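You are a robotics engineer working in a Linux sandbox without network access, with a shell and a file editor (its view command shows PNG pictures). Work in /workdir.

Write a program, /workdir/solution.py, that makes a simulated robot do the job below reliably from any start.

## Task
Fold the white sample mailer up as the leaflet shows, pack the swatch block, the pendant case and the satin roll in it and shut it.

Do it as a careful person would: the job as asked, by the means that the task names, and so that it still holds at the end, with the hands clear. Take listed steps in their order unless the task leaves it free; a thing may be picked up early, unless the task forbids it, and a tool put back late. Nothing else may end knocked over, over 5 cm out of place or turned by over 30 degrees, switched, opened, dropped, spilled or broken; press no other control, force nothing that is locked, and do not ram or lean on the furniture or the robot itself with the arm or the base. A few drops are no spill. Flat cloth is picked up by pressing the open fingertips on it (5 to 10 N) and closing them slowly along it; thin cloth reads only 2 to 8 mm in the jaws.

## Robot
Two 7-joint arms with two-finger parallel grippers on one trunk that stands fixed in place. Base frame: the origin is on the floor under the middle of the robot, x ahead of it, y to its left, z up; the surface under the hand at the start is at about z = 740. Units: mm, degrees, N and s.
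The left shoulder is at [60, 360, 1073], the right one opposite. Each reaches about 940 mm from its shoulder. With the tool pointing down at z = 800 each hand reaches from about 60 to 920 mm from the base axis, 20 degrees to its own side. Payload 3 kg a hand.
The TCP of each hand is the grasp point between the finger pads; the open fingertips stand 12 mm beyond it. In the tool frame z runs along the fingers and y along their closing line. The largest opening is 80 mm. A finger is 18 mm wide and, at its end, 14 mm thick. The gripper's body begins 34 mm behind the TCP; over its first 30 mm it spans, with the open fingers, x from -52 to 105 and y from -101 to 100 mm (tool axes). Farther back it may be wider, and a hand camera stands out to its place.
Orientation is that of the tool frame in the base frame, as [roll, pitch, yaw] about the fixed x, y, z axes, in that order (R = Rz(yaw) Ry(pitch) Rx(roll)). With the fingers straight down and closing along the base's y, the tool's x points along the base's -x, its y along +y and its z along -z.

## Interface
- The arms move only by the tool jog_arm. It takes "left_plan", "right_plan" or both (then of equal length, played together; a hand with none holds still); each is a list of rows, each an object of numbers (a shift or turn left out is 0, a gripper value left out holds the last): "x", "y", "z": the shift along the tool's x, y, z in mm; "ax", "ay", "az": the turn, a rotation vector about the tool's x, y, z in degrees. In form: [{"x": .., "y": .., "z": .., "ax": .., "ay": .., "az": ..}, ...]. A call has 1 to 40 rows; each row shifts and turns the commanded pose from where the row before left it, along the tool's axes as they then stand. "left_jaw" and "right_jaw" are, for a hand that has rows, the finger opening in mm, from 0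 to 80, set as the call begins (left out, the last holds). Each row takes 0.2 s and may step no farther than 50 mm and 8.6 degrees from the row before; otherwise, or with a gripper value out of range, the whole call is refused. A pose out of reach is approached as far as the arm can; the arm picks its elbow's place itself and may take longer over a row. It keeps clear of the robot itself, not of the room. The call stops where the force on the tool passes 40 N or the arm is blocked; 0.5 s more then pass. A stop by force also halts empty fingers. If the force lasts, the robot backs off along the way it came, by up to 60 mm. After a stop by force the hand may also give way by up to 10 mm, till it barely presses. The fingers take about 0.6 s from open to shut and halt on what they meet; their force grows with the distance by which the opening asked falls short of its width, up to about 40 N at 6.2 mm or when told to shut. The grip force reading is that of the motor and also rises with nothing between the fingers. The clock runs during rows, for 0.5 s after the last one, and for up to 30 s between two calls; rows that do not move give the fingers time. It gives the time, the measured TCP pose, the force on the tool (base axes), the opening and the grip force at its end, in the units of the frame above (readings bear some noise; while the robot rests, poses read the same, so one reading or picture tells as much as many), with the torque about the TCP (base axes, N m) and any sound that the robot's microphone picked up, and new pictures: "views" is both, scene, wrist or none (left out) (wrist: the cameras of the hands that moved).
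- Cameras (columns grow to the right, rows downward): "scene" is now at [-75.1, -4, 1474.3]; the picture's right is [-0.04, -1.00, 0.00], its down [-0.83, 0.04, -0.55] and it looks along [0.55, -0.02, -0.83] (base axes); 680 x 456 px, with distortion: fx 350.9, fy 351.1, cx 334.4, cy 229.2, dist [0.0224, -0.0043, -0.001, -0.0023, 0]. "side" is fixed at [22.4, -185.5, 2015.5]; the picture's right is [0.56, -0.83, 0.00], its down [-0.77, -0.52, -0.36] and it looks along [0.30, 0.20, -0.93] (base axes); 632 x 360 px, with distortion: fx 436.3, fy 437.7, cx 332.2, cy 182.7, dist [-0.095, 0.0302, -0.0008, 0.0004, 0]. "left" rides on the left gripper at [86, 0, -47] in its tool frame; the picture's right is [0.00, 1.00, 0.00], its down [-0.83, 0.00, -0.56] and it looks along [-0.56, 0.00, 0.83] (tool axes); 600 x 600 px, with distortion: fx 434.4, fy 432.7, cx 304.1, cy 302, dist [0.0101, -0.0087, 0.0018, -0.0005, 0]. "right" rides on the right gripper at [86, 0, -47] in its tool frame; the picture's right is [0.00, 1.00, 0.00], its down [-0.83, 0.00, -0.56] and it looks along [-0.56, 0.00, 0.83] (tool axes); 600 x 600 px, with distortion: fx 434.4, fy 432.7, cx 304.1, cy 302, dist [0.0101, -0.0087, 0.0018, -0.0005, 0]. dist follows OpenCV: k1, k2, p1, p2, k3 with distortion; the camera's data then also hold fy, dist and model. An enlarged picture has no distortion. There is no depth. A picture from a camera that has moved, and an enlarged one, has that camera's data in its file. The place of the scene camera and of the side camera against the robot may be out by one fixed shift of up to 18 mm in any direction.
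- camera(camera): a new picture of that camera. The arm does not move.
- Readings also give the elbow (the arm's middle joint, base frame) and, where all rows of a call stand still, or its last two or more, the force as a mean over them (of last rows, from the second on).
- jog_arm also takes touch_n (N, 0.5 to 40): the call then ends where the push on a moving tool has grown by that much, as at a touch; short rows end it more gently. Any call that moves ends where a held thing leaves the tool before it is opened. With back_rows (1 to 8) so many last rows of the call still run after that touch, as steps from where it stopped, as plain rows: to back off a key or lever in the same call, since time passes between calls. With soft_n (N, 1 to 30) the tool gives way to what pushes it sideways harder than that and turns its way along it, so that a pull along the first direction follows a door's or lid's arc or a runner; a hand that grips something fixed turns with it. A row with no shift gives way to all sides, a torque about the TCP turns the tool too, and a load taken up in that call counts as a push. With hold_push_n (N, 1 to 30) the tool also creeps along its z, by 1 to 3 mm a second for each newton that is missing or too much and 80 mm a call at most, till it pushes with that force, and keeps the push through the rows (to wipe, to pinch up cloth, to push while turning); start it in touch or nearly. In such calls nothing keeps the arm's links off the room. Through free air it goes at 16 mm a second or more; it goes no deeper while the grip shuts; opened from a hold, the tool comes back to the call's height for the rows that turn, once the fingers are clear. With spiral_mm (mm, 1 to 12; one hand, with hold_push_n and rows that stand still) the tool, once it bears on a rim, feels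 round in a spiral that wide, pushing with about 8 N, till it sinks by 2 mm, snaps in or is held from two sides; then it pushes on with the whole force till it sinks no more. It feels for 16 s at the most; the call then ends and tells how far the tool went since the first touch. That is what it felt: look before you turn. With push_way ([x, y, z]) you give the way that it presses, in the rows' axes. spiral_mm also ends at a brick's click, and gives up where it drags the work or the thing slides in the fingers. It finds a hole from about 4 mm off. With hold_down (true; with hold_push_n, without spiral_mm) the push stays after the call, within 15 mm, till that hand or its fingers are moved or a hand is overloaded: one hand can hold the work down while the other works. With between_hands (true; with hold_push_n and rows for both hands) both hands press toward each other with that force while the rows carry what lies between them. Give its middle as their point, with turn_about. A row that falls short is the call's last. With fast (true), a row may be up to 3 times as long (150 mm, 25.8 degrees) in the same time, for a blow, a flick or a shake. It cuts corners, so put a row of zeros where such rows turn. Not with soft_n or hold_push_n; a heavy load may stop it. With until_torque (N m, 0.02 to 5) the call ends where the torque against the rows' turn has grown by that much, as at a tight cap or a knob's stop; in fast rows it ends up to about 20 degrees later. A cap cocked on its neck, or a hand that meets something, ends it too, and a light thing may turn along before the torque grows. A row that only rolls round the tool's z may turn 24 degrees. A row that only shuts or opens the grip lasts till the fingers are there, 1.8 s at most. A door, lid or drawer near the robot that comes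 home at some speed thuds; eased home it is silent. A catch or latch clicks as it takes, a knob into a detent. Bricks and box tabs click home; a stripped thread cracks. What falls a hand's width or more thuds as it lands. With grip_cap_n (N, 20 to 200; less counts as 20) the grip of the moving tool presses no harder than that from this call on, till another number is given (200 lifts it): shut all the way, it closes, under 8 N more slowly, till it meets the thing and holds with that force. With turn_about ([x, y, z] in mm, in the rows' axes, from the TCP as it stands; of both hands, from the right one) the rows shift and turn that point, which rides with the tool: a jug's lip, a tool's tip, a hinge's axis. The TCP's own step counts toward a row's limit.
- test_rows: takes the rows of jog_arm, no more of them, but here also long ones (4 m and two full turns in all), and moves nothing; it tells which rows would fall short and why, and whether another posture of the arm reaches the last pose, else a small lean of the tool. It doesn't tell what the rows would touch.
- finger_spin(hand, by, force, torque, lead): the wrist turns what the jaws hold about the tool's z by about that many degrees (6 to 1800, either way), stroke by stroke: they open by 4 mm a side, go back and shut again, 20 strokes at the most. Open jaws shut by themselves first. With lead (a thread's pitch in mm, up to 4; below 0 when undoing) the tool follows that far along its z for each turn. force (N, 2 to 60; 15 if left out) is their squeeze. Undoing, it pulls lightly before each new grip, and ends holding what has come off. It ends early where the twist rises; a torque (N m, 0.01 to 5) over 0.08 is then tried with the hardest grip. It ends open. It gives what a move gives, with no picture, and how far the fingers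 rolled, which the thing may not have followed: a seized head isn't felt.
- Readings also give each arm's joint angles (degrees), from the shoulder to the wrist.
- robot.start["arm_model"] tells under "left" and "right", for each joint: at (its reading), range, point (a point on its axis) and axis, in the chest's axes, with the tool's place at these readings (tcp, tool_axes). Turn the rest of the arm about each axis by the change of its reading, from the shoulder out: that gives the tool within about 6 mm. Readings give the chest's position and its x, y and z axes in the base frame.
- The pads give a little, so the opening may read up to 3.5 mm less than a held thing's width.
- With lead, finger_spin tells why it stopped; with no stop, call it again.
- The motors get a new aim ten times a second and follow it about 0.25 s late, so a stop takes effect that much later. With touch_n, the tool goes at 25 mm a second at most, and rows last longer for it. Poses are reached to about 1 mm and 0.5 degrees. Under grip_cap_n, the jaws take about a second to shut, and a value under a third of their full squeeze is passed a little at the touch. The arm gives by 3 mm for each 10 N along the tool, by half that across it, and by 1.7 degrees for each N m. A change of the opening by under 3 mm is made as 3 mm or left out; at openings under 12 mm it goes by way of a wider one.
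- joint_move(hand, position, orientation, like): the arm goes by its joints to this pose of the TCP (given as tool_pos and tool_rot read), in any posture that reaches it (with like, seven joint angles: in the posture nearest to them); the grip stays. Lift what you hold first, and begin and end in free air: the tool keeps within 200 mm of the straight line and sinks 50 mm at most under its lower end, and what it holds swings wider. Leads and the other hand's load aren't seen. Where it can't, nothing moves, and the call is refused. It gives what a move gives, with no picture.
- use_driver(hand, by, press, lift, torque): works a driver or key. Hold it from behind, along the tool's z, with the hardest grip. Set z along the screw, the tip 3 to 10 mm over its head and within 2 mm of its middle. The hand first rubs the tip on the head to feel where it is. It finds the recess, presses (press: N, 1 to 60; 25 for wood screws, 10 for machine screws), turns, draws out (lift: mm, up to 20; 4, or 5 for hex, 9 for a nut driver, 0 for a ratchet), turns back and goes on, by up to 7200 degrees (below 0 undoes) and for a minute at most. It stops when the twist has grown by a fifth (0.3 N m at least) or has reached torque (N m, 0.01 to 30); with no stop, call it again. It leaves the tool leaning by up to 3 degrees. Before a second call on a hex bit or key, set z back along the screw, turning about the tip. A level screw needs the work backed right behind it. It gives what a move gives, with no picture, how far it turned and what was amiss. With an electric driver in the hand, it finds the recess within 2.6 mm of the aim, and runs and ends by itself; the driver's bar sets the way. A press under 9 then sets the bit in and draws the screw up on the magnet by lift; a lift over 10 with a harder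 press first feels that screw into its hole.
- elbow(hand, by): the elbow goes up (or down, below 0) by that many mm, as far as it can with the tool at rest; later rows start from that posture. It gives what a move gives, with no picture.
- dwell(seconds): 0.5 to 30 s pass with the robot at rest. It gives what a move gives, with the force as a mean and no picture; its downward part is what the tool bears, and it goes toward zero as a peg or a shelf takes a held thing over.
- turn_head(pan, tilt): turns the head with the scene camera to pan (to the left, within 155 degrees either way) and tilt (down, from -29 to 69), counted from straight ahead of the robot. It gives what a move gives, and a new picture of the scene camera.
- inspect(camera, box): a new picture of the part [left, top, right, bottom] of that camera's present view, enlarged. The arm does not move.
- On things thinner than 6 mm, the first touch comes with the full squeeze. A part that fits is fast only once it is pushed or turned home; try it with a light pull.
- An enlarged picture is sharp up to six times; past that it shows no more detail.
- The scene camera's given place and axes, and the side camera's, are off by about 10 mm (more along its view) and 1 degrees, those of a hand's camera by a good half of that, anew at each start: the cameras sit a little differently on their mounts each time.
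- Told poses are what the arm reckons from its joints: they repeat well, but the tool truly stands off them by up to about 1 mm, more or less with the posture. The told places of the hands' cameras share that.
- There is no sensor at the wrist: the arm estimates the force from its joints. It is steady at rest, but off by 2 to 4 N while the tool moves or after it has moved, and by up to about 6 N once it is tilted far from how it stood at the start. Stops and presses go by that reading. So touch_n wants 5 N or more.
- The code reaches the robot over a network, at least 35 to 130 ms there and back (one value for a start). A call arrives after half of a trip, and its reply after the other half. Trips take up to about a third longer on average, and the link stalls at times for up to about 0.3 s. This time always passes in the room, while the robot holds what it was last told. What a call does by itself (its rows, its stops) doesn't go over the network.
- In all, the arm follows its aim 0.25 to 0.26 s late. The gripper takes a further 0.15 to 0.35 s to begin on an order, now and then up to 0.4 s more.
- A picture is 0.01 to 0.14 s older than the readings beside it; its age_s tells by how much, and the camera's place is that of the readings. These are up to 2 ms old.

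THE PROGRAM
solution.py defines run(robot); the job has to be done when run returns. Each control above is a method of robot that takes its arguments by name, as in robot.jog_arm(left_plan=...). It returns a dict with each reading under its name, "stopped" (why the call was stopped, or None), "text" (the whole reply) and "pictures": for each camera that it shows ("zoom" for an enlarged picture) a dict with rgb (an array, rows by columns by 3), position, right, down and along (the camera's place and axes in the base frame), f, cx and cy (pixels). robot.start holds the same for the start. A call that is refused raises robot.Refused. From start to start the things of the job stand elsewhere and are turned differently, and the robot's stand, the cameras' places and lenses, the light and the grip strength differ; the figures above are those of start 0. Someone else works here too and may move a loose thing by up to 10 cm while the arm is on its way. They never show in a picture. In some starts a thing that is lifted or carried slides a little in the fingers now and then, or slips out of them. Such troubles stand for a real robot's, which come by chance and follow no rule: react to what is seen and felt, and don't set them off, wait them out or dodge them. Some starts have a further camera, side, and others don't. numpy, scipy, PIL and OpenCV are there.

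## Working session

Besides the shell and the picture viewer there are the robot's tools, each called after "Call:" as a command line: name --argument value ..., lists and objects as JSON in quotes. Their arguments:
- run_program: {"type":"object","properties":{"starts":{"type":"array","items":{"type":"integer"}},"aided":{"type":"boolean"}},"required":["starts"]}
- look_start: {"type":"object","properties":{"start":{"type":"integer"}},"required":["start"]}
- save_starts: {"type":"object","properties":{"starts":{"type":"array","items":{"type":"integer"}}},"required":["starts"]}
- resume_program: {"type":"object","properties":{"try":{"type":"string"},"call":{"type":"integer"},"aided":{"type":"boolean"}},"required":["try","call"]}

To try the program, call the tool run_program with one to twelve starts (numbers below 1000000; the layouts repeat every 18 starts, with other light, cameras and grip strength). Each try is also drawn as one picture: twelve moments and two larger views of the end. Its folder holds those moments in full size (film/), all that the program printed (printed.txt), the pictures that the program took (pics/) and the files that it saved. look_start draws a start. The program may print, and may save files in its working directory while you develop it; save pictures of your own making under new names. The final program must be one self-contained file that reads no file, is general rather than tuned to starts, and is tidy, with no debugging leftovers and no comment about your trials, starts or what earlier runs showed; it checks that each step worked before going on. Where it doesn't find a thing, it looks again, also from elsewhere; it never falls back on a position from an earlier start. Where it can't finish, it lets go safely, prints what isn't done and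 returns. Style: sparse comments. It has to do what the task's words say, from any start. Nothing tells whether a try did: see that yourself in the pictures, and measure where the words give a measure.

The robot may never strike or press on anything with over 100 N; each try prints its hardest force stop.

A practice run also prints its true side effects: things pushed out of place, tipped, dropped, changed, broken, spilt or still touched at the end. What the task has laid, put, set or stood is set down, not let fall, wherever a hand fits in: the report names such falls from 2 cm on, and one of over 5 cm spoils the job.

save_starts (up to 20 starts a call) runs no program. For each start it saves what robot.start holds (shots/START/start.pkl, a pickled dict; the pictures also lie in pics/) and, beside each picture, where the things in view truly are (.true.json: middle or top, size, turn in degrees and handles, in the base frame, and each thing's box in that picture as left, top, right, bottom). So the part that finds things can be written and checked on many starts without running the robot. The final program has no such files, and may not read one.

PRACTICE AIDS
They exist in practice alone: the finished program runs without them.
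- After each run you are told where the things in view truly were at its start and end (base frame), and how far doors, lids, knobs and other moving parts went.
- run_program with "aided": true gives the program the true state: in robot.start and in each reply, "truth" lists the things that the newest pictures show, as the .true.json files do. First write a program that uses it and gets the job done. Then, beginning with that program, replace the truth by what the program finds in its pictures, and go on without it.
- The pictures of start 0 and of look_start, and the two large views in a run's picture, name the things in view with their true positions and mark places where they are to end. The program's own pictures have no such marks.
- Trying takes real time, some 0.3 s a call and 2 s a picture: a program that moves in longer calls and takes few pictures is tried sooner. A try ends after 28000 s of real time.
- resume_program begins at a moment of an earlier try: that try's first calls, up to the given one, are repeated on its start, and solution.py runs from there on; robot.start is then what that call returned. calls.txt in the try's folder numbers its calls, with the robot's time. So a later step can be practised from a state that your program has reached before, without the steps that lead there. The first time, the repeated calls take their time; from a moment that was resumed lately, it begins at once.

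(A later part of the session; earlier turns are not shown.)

View /workdir/pics/a.png

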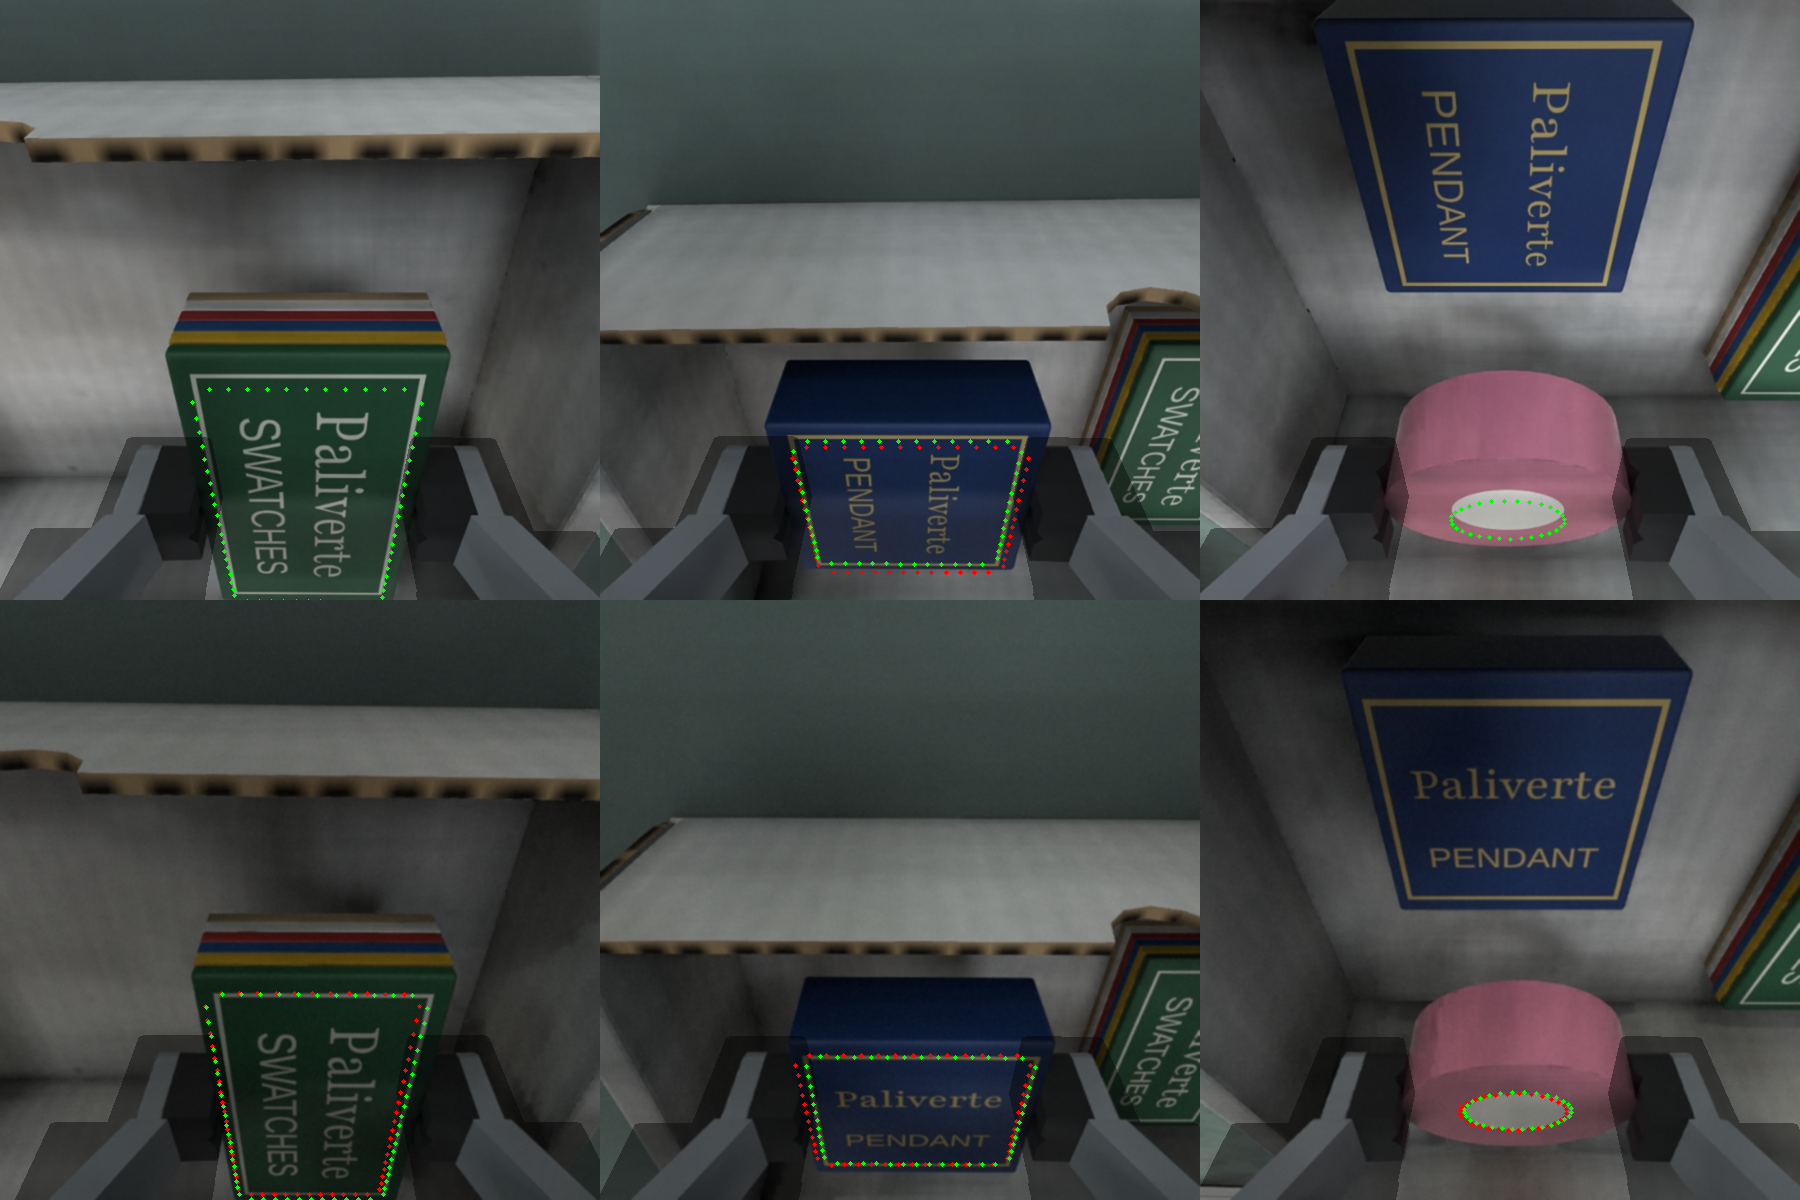

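```bash
cd /workdir; ls; wc -l fin/*.py dev/*.py; cat fin/a_geom.py fin/b_arm.py
```

```text
__pycache__
dev
fin
pics
runs
shots
solution.py
start0
   234 fin/a_geom.py
    81 fin/b_arm.py
   232 fin/c_see.py
    96 fin/d_item.py
     3 fin/t1.py
    19 fin/t2.py
    24 fin/t3.py
    30 fin/t4.py
    18 fin/t5.py
    20 fin/t6.py
    12 fin/t7.py
    39 fin/tv.py
    16 dev/e1.py
    24 dev/e10.py
     3 dev/e11.py
    13 dev/e12.py
    13 dev/e13.py
     3 dev/e14.py
     5 dev/e15.py
     3 dev/e16.py
     2 dev/e17.py
     2 dev/e18.py
     2 dev/e19.py
    18 dev/e2.py
     6 dev/e20.py
     7 dev/e21.py
     4 dev/e22.py
     2 dev/e23.py
    11 dev/e24.py
    10 dev/e25.py
    25 dev/e26.py
    14 dev/e27.py
    12 dev/e28.py
    15 dev/e29.py
    28 dev/e3.py
     8 dev/e30.py
     7 dev/e31.py
    14 dev/e32.py
    19 dev/e33.py
    24 dev/e4.py
    19 dev/e5.py
    28 dev/e6.py
    12 dev/e7.py
    29 dev/e8.py
    26 dev/e9.py
   135 dev/geo.py
    12 dev/kin.py
   106 dev/lib.py
     1 dev/model.py
     7 dev/mon.py
    64 dev/mv.py
     7 dev/pk.py
    34 dev/s_all.py
    29 dev/s_back.py
    34 dev/s_front.py
    61 dev/s_lid.py
    17 dev/s_pack.py
    98 dev/s_side.py
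    39 dev/s_trv.py
    13 dev/t1.py
    14 dev/t10.py
    11 dev/t2.py
    30 dev/t3.py
     7 dev/t4.py
    10 dev/t5.py
     8 dev/t6.py
     9 dev/t7.py
    12 dev/t8.py
    13 dev/t9.py
    14 dev/viz.py
  2017 total
"""Folds the white sample mailer, packs the three samples in it and shuts it.

Lengths are in mm and angles in degrees. Most points are given in the mailer's frame:
u toward its right side, v toward its lid, w up from the table.
"""
import math
import re

import cv2
import numpy as np
from scipy.spatial.transform import Rotation

TABLE = 740.0
U, V, W = np.eye(3)
HANDS = ('left', 'right')
SIDE = {'left': -1, 'right': 1}


class Trouble(Exception):
    """A step did not go as planned."""


# ---------------------------------------------------------------- geometry

def vec(*values):
    return np.array(values, float)


def unit(v):
    v = np.asarray(v, float)
    return v / np.linalg.norm(v, axis=-1, keepdims=True)


def dot(a, b):
    return (a * b).sum(-1)


def cos(angle):
    return np.cos(np.radians(angle))


def sin(angle):
    return np.sin(np.radians(angle))


def wrap(angle, period=360):
    return (angle + period / 2) % period - period / 2


def turn(axis, angle):
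    x, y, z = unit(axis)
    K = np.array([[0, -z, y], [z, 0, -x], [-y, x, 0]])
    a = math.radians(angle)
    return np.eye(3) + math.sin(a) * K + (1 - math.cos(a)) * K @ K


def axes(z, x):
    z = unit(z)
    x = unit(x - z * (x @ z))
    return np.column_stack([x, np.cross(z, x), z])


def down(heading, lean_u=0, lean_v=0):
    """Fingers down with the camera toward the heading; the hand leans toward +u and +v."""
    R = axes(-W, vec(cos(heading), sin(heading), 0))
    lean = math.hypot(lean_u, lean_v)
    return turn((-lean_v, lean_u, 0), lean) @ R if lean > 1e-6 else R


def leaning(heading, lean):
    """Fingers down, the hand leaning toward its camera."""
    return down(heading, lean * cos(heading), lean * sin(heading))


def raised(pose, by):
    return pose[0] + by * W, pose[1]


class Frame:
    """A level frame on the table."""

    def __init__(self, centre, yaw):
        self.centre = vec(centre[0], centre[1], TABLE)
        self.yaw = yaw
        self.R = turn(W, yaw)

    def point(self, p):
        return self.centre + np.asarray(p, float) @ self.R.T

    def local(self, p):
        return (np.asarray(p, float) - self.centre) @ self.R

    def pose(self, p, R, tool_point=(0, 0, 0)):
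        """The hand's pose that brings the tool point to p, with orientation R in this frame."""
        R = self.R @ R
        return self.point(p) - R @ np.asarray(tool_point, float), R


# ---------------------------------------------------------------- the mailer's shape

def rectangle(u0, u1, v0, v1):
    return [(u0, v0), (u1, v0), (u1, v1), (u0, v1)]


def die_cut():
    """Name -> (parent, point on the crease, crease axis, outline) in the flat blank."""
    ear = [(104.7, 73.6), (167, 73.7), (171.3, 78), (171.3, 106), (146, 118.5), (104.7, 122)]
    wing = [(97.3, 257), (140.5, 241.5), (140.5, 185.5), (133, 168), (125, 153), (118, 141), (111, 133),
            (103, 128), (97.3, 127)]
    tuck = [(92, 263.5), (92, 290), (89.5, 300), (82, 307.5), (72, 310)]
    tuck += [(-u, v) for u, v in tuck[::-1]]
    panels = {
        'base': (None, (0, 0), U, rectangle(-108, 108, -71.5, 71.5)),
        'front': ('base', (0, -71.5), -U, rectangle(-104.7, 104.7, -123.5, -71.5)),
        'back': ('base', (0, 71.5), U, rectangle(-104.7, 104.7, 71.5, 124.3)),
        'lid': ('back', (0, 124.3), U, rectangle(-97.3, 97.3, 124.3, 263.5)),
        'tuck': ('lid', (0, 263.5), U, tuck),
    }
    for side, s in SIDE.items():
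        for name, parent, u, outline in (
                ('front ear', 'front', 104.7, np.multiply(ear, (1, -1))),
                ('back ear', 'back', 104.7, ear),
                ('wing', 'lid', 97.3, wing),
                ('outer', 'base', 108, rectangle(108, 161, -72.7, 72.7)),
                ('roof', side + ' outer', 161, rectangle(161, 168, -69, 69)),
                ('inner', side + ' roof', 168, [(168, -68.6), (218, -65.6), (218, 65.6), (168, 68.6)])):
            panels[side + ' ' + name] = (parent, (s * u, 0), -s * V, np.multiply(outline, (s, 1)))
    return panels


PANELS = die_cut()
NAMES = list(PANELS)


def flat_map():
    """Which panel lies at each half millimetre of the flat blank."""
    image = np.full((1000, 1000), 255, np.uint8)
    for i, name in enumerate(NAMES):
        corners = (np.array(PANELS[name][3], float) + (250, 150)) * 2 * 8
        cv2.fillPoly(image, [corners.round().astype(np.int32)], i, shift=3)
    return image


FLAT_MAP = flat_map()


def panel_at(uv):
    cells = np.clip(np.nan_to_num((uv + (250, 150)) * 2 + .5), 0, 999).astype(int)
    return FLAT_MAP[cells[..., 1], cells[..., 0]]


def along_outline(outline, spacing, margin):
    """Points along a polygon, with their outward normals."""
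    corners = np.array(outline, float)
    following = np.roll(corners, -1, 0)
    sense = np.sign((corners[:, 0] * following[:, 1] - corners[:, 1] * following[:, 0]).sum())
    points, normals = [], []
    for a, b in zip(corners, following):
        length, d = np.linalg.norm(b - a), unit(b - a)
        if length > 2 * margin:
            for t in np.linspace(margin, length - margin, int(length / spacing) + 2):
                points.append(a + t * d)
                normals.append(sense * vec(d[1], -d[0]))
    return np.array(points), np.array(normals)


def edge_samples():
    """Points on the panels' edges: place, outward normal, panel, and whether cut or a slot's rim."""
    rows = []
    for i, name in enumerate(NAMES):
        joined = [j for j, other in enumerate(NAMES) if other == PANELS[name][0] or PANELS[other][0] == name]
        for (u, v), normal in zip(*along_outline(PANELS[name][3], 6, 3)):
            notch = name == 'front' and abs(u) < 14 and v < -120
            tab = abs(u) > 217 and 20 < abs(v) < 56
            if not notch and not tab:
                rows.append((u, v, *normal, i, panel_at(vec(u, v) + 2 * normal) not in joined, False))
    for s in (-1, 1):
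        for v in (-48, -41, -34, -27, 27, 34, 41, 48):
            rows += [(s * 98.7, v, s, 0, 0, True, True), (s * 103.3, v, -s, 0, 0, True, True)]
    rows = np.array(rows, float)
    flat = np.zeros((len(rows), 1))
    return (np.hstack([rows[:, :2], flat + 1.5]), np.hstack([rows[:, 2:4], flat]),
            rows[:, 4].astype(int), rows[:, 5] > 0, rows[:, 6] > 0)


EDGE_POINT, EDGE_NORMAL, EDGE_PANEL, EDGE_CUT, EDGE_SLOT = edge_samples()


class Mailer(Frame):
    """The mailer's place on the table and the angle of each crease."""

    def __init__(self, centre, yaw, folds=None):
        super().__init__(centre, yaw)
        self.folds = dict.fromkeys(NAMES, 0.0) | (folds or {})

    def moved(self, centre, yaw):
        return Mailer(centre, yaw, self.folds)

    def folded(self, folds):
        return Mailer(self.centre, self.yaw, self.folds | folds)

    def panels(self):
        """Rotation and shift that carry each panel from the flat blank into the base frame."""
        places = {None: (self.R, self.centre)}
        for name, (parent, crease, axis, _) in PANELS.items():
            R, t = places[parent]
            fold, crease = turn(axis, self.folds[name]), vec(*crease, 1.5)
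            places[name] = R @ fold, R @ (crease - fold @ crease) + t
        return np.array([places[n][0] for n in NAMES]), np.array([places[n][1] for n in NAMES])

    def place(self, panel, points):
        R, t = self.panels()
        return np.einsum('nij,nj->ni', R[panel], points) + t[panel]

    def first_hit(self, eye, points, own):
        """How far along the way from the eye to each point a panel other than its own is met."""
        rays, nearest = points - eye, np.full(len(points), np.inf)
        for i, (R, t) in enumerate(zip(*self.panels())):
            start, way = (eye - t) @ R, rays @ R
            part = (1.5 - start[2]) / np.where(np.abs(way[:, 2]) < 1e-9, 1e-9, way[:, 2])
            hit = (panel_at(start[:2] + part[:, None] * way[:, :2]) == i) & (own != i) & (part > 0)
            nearest = np.where(hit, np.minimum(nearest, part), nearest)
        return nearest


def carried_by(name):
    """Indices of a panel and of all that hang on it."""
    found = [name]
    for other in NAMES:
        if PANELS[other][0] in found:
            found.append(other)
    return [NAMES.index(n) for n in found]


# ---------------------------------------------------------------- the arms' shape

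def hand_boxes(gap):
    """Boxes that enclose a hand, as corners in the tool frame; the fingers come first."""
    spans = []
    for s in (1, -1):
        spans += [((-10, 10), (s * gap / 2, s * (gap / 2 + 16)), (-8, 12)),
                  ((-11, 11), (s * gap / 2, s * (gap / 2 + 26)), (-35, -8))]
    spans += [((-28, 28), (-101, 101), (-110, -34)), ((74, 109), (-17, 17), (-83, -46)),
              ((28, 80), (-10, 10), (-90, -66)), ((-52, -28), (-20, 20), (-82, -43))]
    return [np.array([(x, y, z) for x in xs for y in ys for z in zs], float) for xs, ys, zs in spans]


class Arm:
    def __init__(self, hand, model, chest, chest_axes):
        chest, C = np.array(chest), np.array(chest_axes)
        self.hand = hand
        self.zero = np.radians(model['at'])
        self.limits = np.radians(model['range'])
        self.points = np.array(model['point']) @ C + chest
        self.axes = unit(np.array(model['axis']) @ C)
        self.tcp = np.array(model['tcp']) @ C + chest
        self.tool = Rotation.from_matrix((np.array(model['tool_axes']) @ C).T).as_matrix()
        self.shoulder = self.points[1]

    def forward(self, q):
        R, t, points, joint_axes = np.eye(3), np.zeros(3), [], []
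        for point, axis, angle in zip(self.points, self.axes, np.degrees(q - self.zero)):
            points.append(R @ point + t)
            joint_axes.append(R @ axis)
            step = turn(axis, angle)
            R, t = R @ step, R @ (point - step @ point) + t
        return R @ self.tcp + t, R @ self.tool, np.array(points), np.array(joint_axes)

    def solve(self, pose, q, rounds=40):
        """Joint angles near q for the pose, and by how much they miss it."""
        low, high = self.limits.T
        for k in range(rounds):
            p, R, points, joint_axes = self.forward(q)
            error = np.r_[(pose[0] - p) / 300, Rotation.from_matrix(pose[1] @ R.T).as_rotvec()]
            J = np.vstack([np.cross(joint_axes, p - points).T / 300, joint_axes.T])
            inverse = J.T @ np.linalg.inv(J @ J.T + 1e-4 * np.eye(6))
            step = inverse @ error
            if k < rounds - 6:
                comfort = -2 * ((2 * q - low - high) / (high - low)) ** 7
                comfort[2] -= q[2] / 2
                step += .15 * (np.eye(7) - inverse @ J) @ comfort
            size = np.abs(step).max()
            q = np.clip(q + step * min(1, .35 / max(size, 1e-9)), low, high)
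            if size < 1e-3:
                break
        return q, 300 * np.linalg.norm(error[:3]) + 5 * np.degrees(np.linalg.norm(error[3:]))

    def posture(self, poses):
        """The best posture to begin these poses in, and the least room it leaves at the joints' ends."""
        best = (-np.inf, None)
        for roll in (-45, 80, -170):
            q, first, room = np.radians([20, 10, 0, 125, 0, 50, roll]), None, np.inf
            for pose in poses:
                q, miss = self.solve(pose, q)
                first = q if first is None else first
                room = min(room, np.degrees(np.abs(q[:, None] - self.limits).min()) - miss)
                if room < best[0]:
                    break
            if room > best[0]:
                best = (room, first)
        return best

    def spheres(self, q):
        """Centres and radii of spheres that enclose the links."""
        p, R, points, joint_axes = self.forward(q)
        elbow, wrist = points[3], points[5]
        ahead = joint_axes[4] * np.sign(joint_axes[4] @ (wrist - elbow))
        aside = joint_axes[5] * SIDE[self.hand]
        links = [(points[0], points[2], 70), (points[2], elbow, 70), (elbow, wrist - 220 * ahead, 70),
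                 (wrist - 200 * ahead + 60 * aside, wrist + 82 * aside, 45), (wrist, wrist + 82 * aside, 55),
                 (wrist, p - 207 * R[:, 2], 52), (p - 130 * R[:, 2], p - 245 * R[:, 2], 50)]
        return (np.vstack([np.linspace(a, b, 10) for a, b, _ in links]),
                np.repeat([r for _, _, r in links], 10))
```

```bash
cd /workdir; cat fin/c_see.py fin/d_item.py
```

```text
# ---------------------------------------------------------------- seeing

def read(image, pixels):
    """The image's values at these pixels; NaN outside it."""
    flat = np.nan_to_num(pixels, nan=-9).reshape(-1, 2).astype(np.float32)
    block = np.pad(flat, ((0, -len(flat) % 1024), (0, 0))).reshape(-1, 1024, 2)
    values = cv2.remap(image, block, None, cv2.INTER_LINEAR, borderValue=np.nan)
    return values.ravel()[:len(flat)].reshape(pixels.shape[:-1])


class View:
    """A picture with its camera. The correction shifts and turns the camera in its own axes."""

    def __init__(self, picture, correction=np.zeros(6)):
        self.told = np.array(picture['position'], float)
        self.told_axes = np.array([picture[k] for k in ('right', 'down', 'along')], float)
        self.focal = vec(picture['f'], picture.get('fy') or picture['f'])
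        self.middle = vec(picture['cx'], picture['cy'])
        self.lens = np.array(picture['dist'] if picture.get('dist') is not None else np.zeros(5), float)
        self.rgb = cv2.GaussianBlur(np.asarray(picture['rgb'], np.float32), (0, 0), .7)
        self.hidden = np.zeros(self.rgb.shape[:2], np.uint8)
        self.correct(correction)

    def correct(self, correction):
        self.eye = self.told + correction[:3] @ self.told_axes
        self.axes = Rotation.from_rotvec(correction[3:], degrees=True).as_matrix() @ self.told_axes

    def project(self, points):
        x, y, z = np.moveaxis((points - self.eye) @ self.axes.T, -1, 0)
        z = np.where(z > 5, z, np.nan)
        x, y = x / z, y / z
        k1, k2, p1, p2, k3 = self.lens
        r = np.minimum(x * x + y * y, 1.6)
        gain = 1 + r * (k1 + r * (k2 + r * k3))
        return np.stack([x * gain + 2 * p1 * x * y + p2 * (r + 2 * x * x),
                         y * gain + 2 * p2 * x * y + p1 * (r + 2 * y * y)], -1) * self.focal + self.middle

    def on_level(self, pixels, z):
        """Where the rays through these pixels meet the level z."""
        K = np.array([[self.focal[0], 0, self.middle[0]], [0, self.focal[1], self.middle[1]], [0, 0, 1]])
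        flat = cv2.undistortPoints(np.array(pixels, float).reshape(-1, 1, 2), K, self.lens)[:, 0]
        rays = np.c_[flat, np.ones(len(flat))] @ self.axes
        return self.eye + rays * ((z - self.eye[2]) / np.minimum(rays[:, 2:], -1e-3))

    def hide_hull(self, points):
        pixels = self.project(points)
        pixels = np.clip(pixels[np.isfinite(pixels).all(1)], -4000, 4000).astype(np.int32)
        if len(pixels) > 2:
            hull = cv2.convexHull(pixels)
            cv2.fillConvexPoly(self.hidden, hull, 1)
            cv2.polylines(self.hidden, [hull], True, 1, 9)

    def hide_spheres(self, centres, radii):
        for centre, radius in zip(centres, radii):
            R = axes(centre - self.eye, self.axes[0] + .3 * self.axes[1])
            ring = np.arange(0, 360, 30)[:, None]
            self.hide_hull(centre + radius * (cos(ring) * R[:, 0] + sin(ring) * R[:, 1]))

    def masked(self, image):
        return np.where(self.hidden > 0, np.nan, image).astype(np.float32)

    def channel(self, index):
        return self.masked(self.rgb[..., index])

    def not_table(self):
        """Near 0 on the green table and near 1 on white card, in light or shade."""
        red, green, blue = np.moveaxis(cv2.GaussianBlur(self.rgb, (0, 0), 1.2) + 4, -1, 0)
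        tint = np.log(green / red)
        candidates = tint[(tint > .12) & (green > .85 * blue) & (self.hidden == 0)]
        table = np.median(candidates) if len(candidates) > 200 else .25
        return self.masked(np.clip((table - .05 - tint) / .13, 0, 1))


def best_placement(view, image, inside, outside, frame, reach, step, turns):
    """The shift and turn of the frame that make the image brightest inside and darkest outside."""
    grid = np.arange(-reach, reach + step / 2, step)
    shifts = np.array([(x, y, 0) for x in grid for y in grid])
    points = frame.local(np.stack([inside, outside]))
    best = (-np.inf, None, None)
    for yaw in frame.yaw + np.asarray(turns):
        placed = Frame(frame.centre, yaw).point(points)
        values = read(image, view.project(placed + shifts[:, None, None]))
        scores = np.nan_to_num(values[:, 0] - values[:, 1]).mean(1)
        if scores.max() > best[0]:
            best = (scores.max(), frame.centre + shifts[scores.argmax()], yaw)
    return best


def find_edges(view, image, points, outward, window):
    """For each point: the picture's bright-to-dark step near it, its normal and its strength."""
    pixels = view.project(points)
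    normals = unit(view.project(points + .5 * outward) - pixels)
    offsets = np.arange(-window - 1, window + 1.25, .5)
    lines = pixels[:, None] + offsets[:, None] * normals[:, None]
    sideways = (normals[:, ::-1] * (1, -1))[:, None]
    profile = sum(read(image, lines + k * sideways) for k in (-1.5, 0, 1.5)) / 3
    seen = np.isfinite(profile).all(1)
    profile = np.nan_to_num(profile)
    fall, offsets = profile[:, :-2] - profile[:, 2:], offsets[1:-1]
    peaks = (fall[:, 1:-1] >= fall[:, :-2]) & (fall[:, 1:-1] > fall[:, 2:])
    merit = np.where(peaks, fall[:, 1:-1], 0) * np.exp(-.5 * (offsets[1:-1] / window) ** 2)
    k, rows = merit.argmax(1) + 1, np.arange(len(points))
    before, top, after = fall[rows, k - 1], fall[rows, k], fall[rows, k + 1]
    offset = offsets[k] + .25 * (before - after) / np.minimum(before - 2 * top + after, -1e-6)
    strength = np.clip((top / (profile[rows, k + 1] + 10) - .03) / .07, 0, 1) * (merit.max(1) > 0)
    strength = np.where(seen, strength, np.nan)
    return pixels + np.clip(offset, -window, window)[:, None] * normals, normals, strength


def settle(misses, start, spread, weights, values, scale):
    """A robust least-squares step for values that are expected within spread of start."""
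    for _ in range(2):
        miss = misses(values)
        J = np.column_stack([(misses(values + .02 * d) - miss) / .02 for d in np.eye(len(values))])
        w = weights / (1 + (miss / scale) ** 2) ** 2
        prior = 1 / np.square(spread)
        values = values - np.linalg.solve(J.T @ (w[:, None] * J) + np.diag(prior),
                                          J.T @ (w * miss) + prior * (values - start))
    return values


def visible_edges(view, mailer, panels=None):
    """Edge samples that should show as a step from white card to something darker."""
    walled_in = [NAMES.index(f'{side} {ear}') for side in HANDS for ear in ('front ear', 'back ear')
                 if mailer.folds[side + ' roof'] > 60]
    index = np.flatnonzero(np.isin(EDGE_PANEL, panels or range(len(NAMES))) & ~np.isin(EDGE_PANEL, walled_in))
    panel, flat = EDGE_PANEL[index], EDGE_POINT[index].copy()
    R = mailer.panels()[0][panel]
    to_eye = unit(view.eye - mailer.place(panel, flat))
    facing = dot(R[:, :, 2], to_eye)
    flat[:, 2] += 1.5 * np.sign(facing)
    points = mailer.place(panel, flat)
    normal = np.einsum('nij,nj->ni', R, EDGE_NORMAL[index])
    outward = unit(np.cross(np.cross(R[:, :, 2], normal), to_eye))
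    outward *= np.sign(dot(outward, normal))[:, None]
    inner = mailer.first_hit(view.eye, points - 1.5 * outward, panel)
    outer = mailer.first_hit(view.eye, points + 3.5 * outward, panel)
    against_table = np.isinf(outer) & ~EDGE_SLOT[index] & (panel_at(flat[:, :2] + 3.5 * EDGE_NORMAL[index, :2]) != panel)
    dark_cut = EDGE_CUT[index] & (dot(normal, to_eye) > .55) & (outer > 1.02)
    slot = EDGE_SLOT[index] & (outer > .995)
    keep = (np.abs(facing) > .12) & (inner > .995) & (against_table | dark_cut | slot)
    return panel[keep], flat[keep], points[keep], outward[keep], against_table[keep]


def match_edges(view, mailer, window, panels=None):
    """Pairs edge samples with edges in the picture; gives their misses as a function, and weights."""
    panel, flat, points, outward, _ = visible_edges(view, mailer, panels)
    found, normals, strength = find_edges(view, view.channel(0), points, outward, window)
    keep = np.nan_to_num(strength) > 0
    panel, flat, found, normals = panel[keep], flat[keep], found[keep], normals[keep]
    return (lambda m: dot(view.project(m.place(panel, flat)) - found, normals)), strength[keep]


def support(view, mailer, panels=None, window=2.0):
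    """How many of the edge samples in view the picture bears out, and how many are in view."""
    _, _, points, outward, _ = visible_edges(view, mailer, panels)
    if not len(points):
        return 0.0, 0
    found, normals, strength = find_edges(view, view.channel(0), points, outward, window)
    off = np.abs(dot(found - view.project(points), normals))
    return np.nansum(strength * (1 - .5 * (off / window) ** 2)), int(np.isfinite(strength).sum())


def search_mailer(view, mailer, reach, step, turns, panels=None):
    _, _, points, outward, against_table = visible_edges(view, mailer, panels)
    points, outward = points[against_table], outward[against_table]
    if len(points) < 10:
        return mailer
    every = max(1, len(points) // 120)
    points, outward = points[::every], outward[::every] * max(4, .8 * step)
    return mailer.moved(*best_placement(view, view.not_table(), points - outward, points + outward,
                                        mailer, reach, step, turns)[1:])


def scan_fold(view, mailer, name, low, high):
    panels = carried_by(name)
    angles = np.arange(low, high + .1, 1.0 if name in ('back', 'lid') else 2.5)
    scores = []
    for angle in angles:
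        good, count = support(view, mailer.folded({name: angle}), panels, 3.0)
        scores.append(good - .35 * count - .02 * abs(angle - mailer.folds[name]))
    return mailer.folded({name: angles[np.argmax(scores)]})


def refine_mailer(view, mailer, free, windows, panels=None):
    def build(values):
        return Mailer(values[:2], values[2], mailer.folds | dict(zip(free, values[3:])))

    start = values = vec(*mailer.centre[:2], mailer.yaw, *[mailer.folds[name] for name in free])
    for window in windows:
        misses, weights = match_edges(view, build(values), window, panels)
        if len(weights) < 15:
            break
        values = settle(lambda v: misses(build(v)), start, [10, 10, 4] + [1.5] * len(free), weights, values, window / 2)
    return build(values)


def fit_mailer(view, guess, unknown, loose=(), reach=30, turn_reach=6):
    """Fits the mailer's place, the unknown creases (name -> range) and the loose ones (known roughly)."""
    hanging = {i for name in unknown for i in carried_by(name)}
    steady = [i for i in range(len(NAMES)) if i not in hanging]
    mailer = guess
    if reach > 30:
        mailer = search_mailer(view, mailer, reach, 8, np.arange(-turn_reach, turn_reach + 1, 4), steady)
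    mailer = search_mailer(view, mailer, min(reach, 30), 4, range(-6, 7, 2), steady)
    mailer = refine_mailer(view, mailer, [name for name in loose if NAMES.index(name) in steady], (7, 4, 2.5), steady)
    for name, (low, high) in unknown.items():
        mailer = scan_fold(view, mailer, name, low, high)
    mailer = refine_mailer(view, mailer, list(unknown) + list(loose), (6, 4, 2.5, 2))
    good, count = support(view, mailer)
    return mailer, good / max(count, 60)


def calibrate(views, blank):
    """Fits the flat blank's place and both hand cameras' mounting errors to (hand, view) pairs."""
    def apply(values):
        for (hand, view), arm_error in zip(views, values[15:].reshape(-1, 6)):
            view.correct((values[3:9] if hand == 'left' else values[9:15]) + arm_error)
        return blank.moved(values[:2], values[2])

    def misses(values):
        mailer = apply(values)
        return np.concatenate([miss(mailer) for miss, _ in matches])

    spread = [20, 20, 5] + 2 * [4, 4, 4, .5, .5, .5] + len(views) * [.5, .5, .5, .07, .07, .07]
    start = values = np.r_[blank.centre[:2], blank.yaw, np.zeros(len(spread) - 3)]
    for window in (16, 10, 6, 4, 2.5, 2):
        matches = [match_edges(view, apply(values), window) for _, view in views]
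        values = settle(misses, start, spread, np.concatenate([w for _, w in matches]), values, window / 2)
    return apply(values), {'left': values[3:9], 'right': values[9:15]}


class Sample:
    """A thing to pack: its size, the pale marking on its top, and its place in the mailer."""
    HEIGHT = 18

    def __init__(self, name, size, marking, symmetry, berth, lean=0):
        self.name, self.size, self.symmetry, self.berth, self.lean = name, size, symmetry, berth, lean
        if symmetry:
            points, normals = along_outline(rectangle(-marking[0], marking[0], -marking[1], marking[1]), 4, 3)
        else:
            ring = np.arange(0, 360, 12)
            normals = np.c_[cos(ring), sin(ring)]
            points = marking * normals
        self.marking, self.outward = (np.c_[a, np.zeros(len(a))] for a in (points, normals))

    def colour(self, view):
        red, green, blue = np.moveaxis(np.log(cv2.GaussianBlur(view.rgb, (0, 0), 1) + 6), -1, 0)
        if self.name == 'pendant case':
            return (blue - red > .36) & (blue - green > .2)
        if self.name == 'satin roll':
            return (red - green > .22) & (blue - green > -.02)
        tint = 2 * green - red - blue
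        table = tint[(tint > .15) & (view.hidden == 0)]
        return tint > (np.median(table) if len(table) > 20000 else .28) + .17


SAMPLES = [Sample('swatch block', (85, 45), (37.25, 18.2), 180, (-44, 3)),
           Sample('pendant case', (52, 52), (22.6, 21.05), 90, (42, -26.5)),
           Sample('satin roll', (52, 52), 11.75, 0, (42, 33), lean=12)]


class Spot(Frame):
    """Where a sample lies; its length runs along u. Sure if its marking was made out."""

    def __init__(self, centre, yaw, top, sure):
        super().__init__(centre, yaw)
        self.top, self.sure = top, sure


def spot_by_colour(view, sample, top):
    """The patch of the sample's colour that best matches its size, on or near the table's work area."""
    mask = (sample.colour(view) & (view.hidden == 0)).astype(np.uint8)
    mask = cv2.morphologyEx(mask, cv2.MORPH_CLOSE, np.ones((5, 5), np.uint8))
    mask = cv2.morphologyEx(mask, cv2.MORPH_OPEN, np.ones((3, 3), np.uint8))
    best = (1.5, None)
    for contour in cv2.findContours(mask, cv2.RETR_EXTERNAL, cv2.CHAIN_APPROX_SIMPLE)[0]:
        if cv2.contourArea(contour) < 30:
            continue
        outline = view.on_level(contour[:, 0], top)[:, :2].astype(np.float32)
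        centre, (a, b), yaw = cv2.minAreaRect(outline)
        error = np.abs(np.log(vec(max(a, b), min(a, b)) / sample.size + 1e-3)).sum()
        error += 1 - cv2.contourArea(outline) / (a * b + 1e-3)
        if error < best[0] and 120 < centre[0] < 900 and abs(centre[1]) < 650:
            best = (error, Spot(centre, yaw if a > b else yaw + 90, top, False))
    return best[1]


def fit_marking(view, sample, start):
    """Fits x, y, yaw and height of a sample's top to its marking; also gives the share that matches."""
    def marking(values):
        return Frame(values[:2], values[2]).point(sample.marking + (values[3] - TABLE) * W)

    image, values = view.channel(0 if sample.symmetry else 1), start
    zoom = max(1, 200 / np.linalg.norm(marking(start).mean(0) - view.eye))
    for window in zoom * vec(5, 4, 3):
        outward = sample.outward @ turn(W, values[2]).T
        found, normals, strength = find_edges(view, image, marking(values), outward, window)
        if sample.symmetry:
            inner, _, inner_strength = find_edges(view, image, marking(values), -outward, window)
            found, strength = (found + inner) / 2, np.minimum(strength, inner_strength)
        keep = np.nan_to_num(strength) > .5
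        if keep.mean() < .35:
            return values, 0
        values = settle(lambda v: dot(view.project(marking(v)) - found, normals)[keep], start, [5, 5, 3, 8],
                        strength[keep], values, window / 2)
    close = np.abs(dot(view.project(marking(values)) - found, normals)[keep]) < .7 * zoom
    return values, close.sum() / np.isfinite(strength).sum()


def spot_by_marking(view, sample, rough):
    """Sharpens a spot by the marking on the sample's top, whose size also tells its height."""
    image = view.channel(0 if sample.symmetry else 1)
    rough_pixel = view.project(rough.point((0, 0, rough.top - TABLE)))
    inset = 0 if sample.symmetry else 1
    best = (.75, rough)
    for quarter in range(0, 180, sample.symmetry or 180):
        for top in rough.top + vec(0, -7, 7):
            frame = Frame(view.on_level(rough_pixel, top)[0], rough.yaw + quarter)
            line = sample.marking + (top - TABLE) * W - inset * sample.outward
            _, centre, yaw = best_placement(view, image, frame.point(line), frame.point(line + 2 * sample.outward),
                                            frame, 12, 1, range(-9, 10, 3) if sample.symmetry else [0])
            values, share = fit_marking(view, sample, vec(*centre[:2], yaw, top))
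            if share > best[0]:
                best = (share, Spot(values[:2], values[2], values[3], True))
    return best[1]
```

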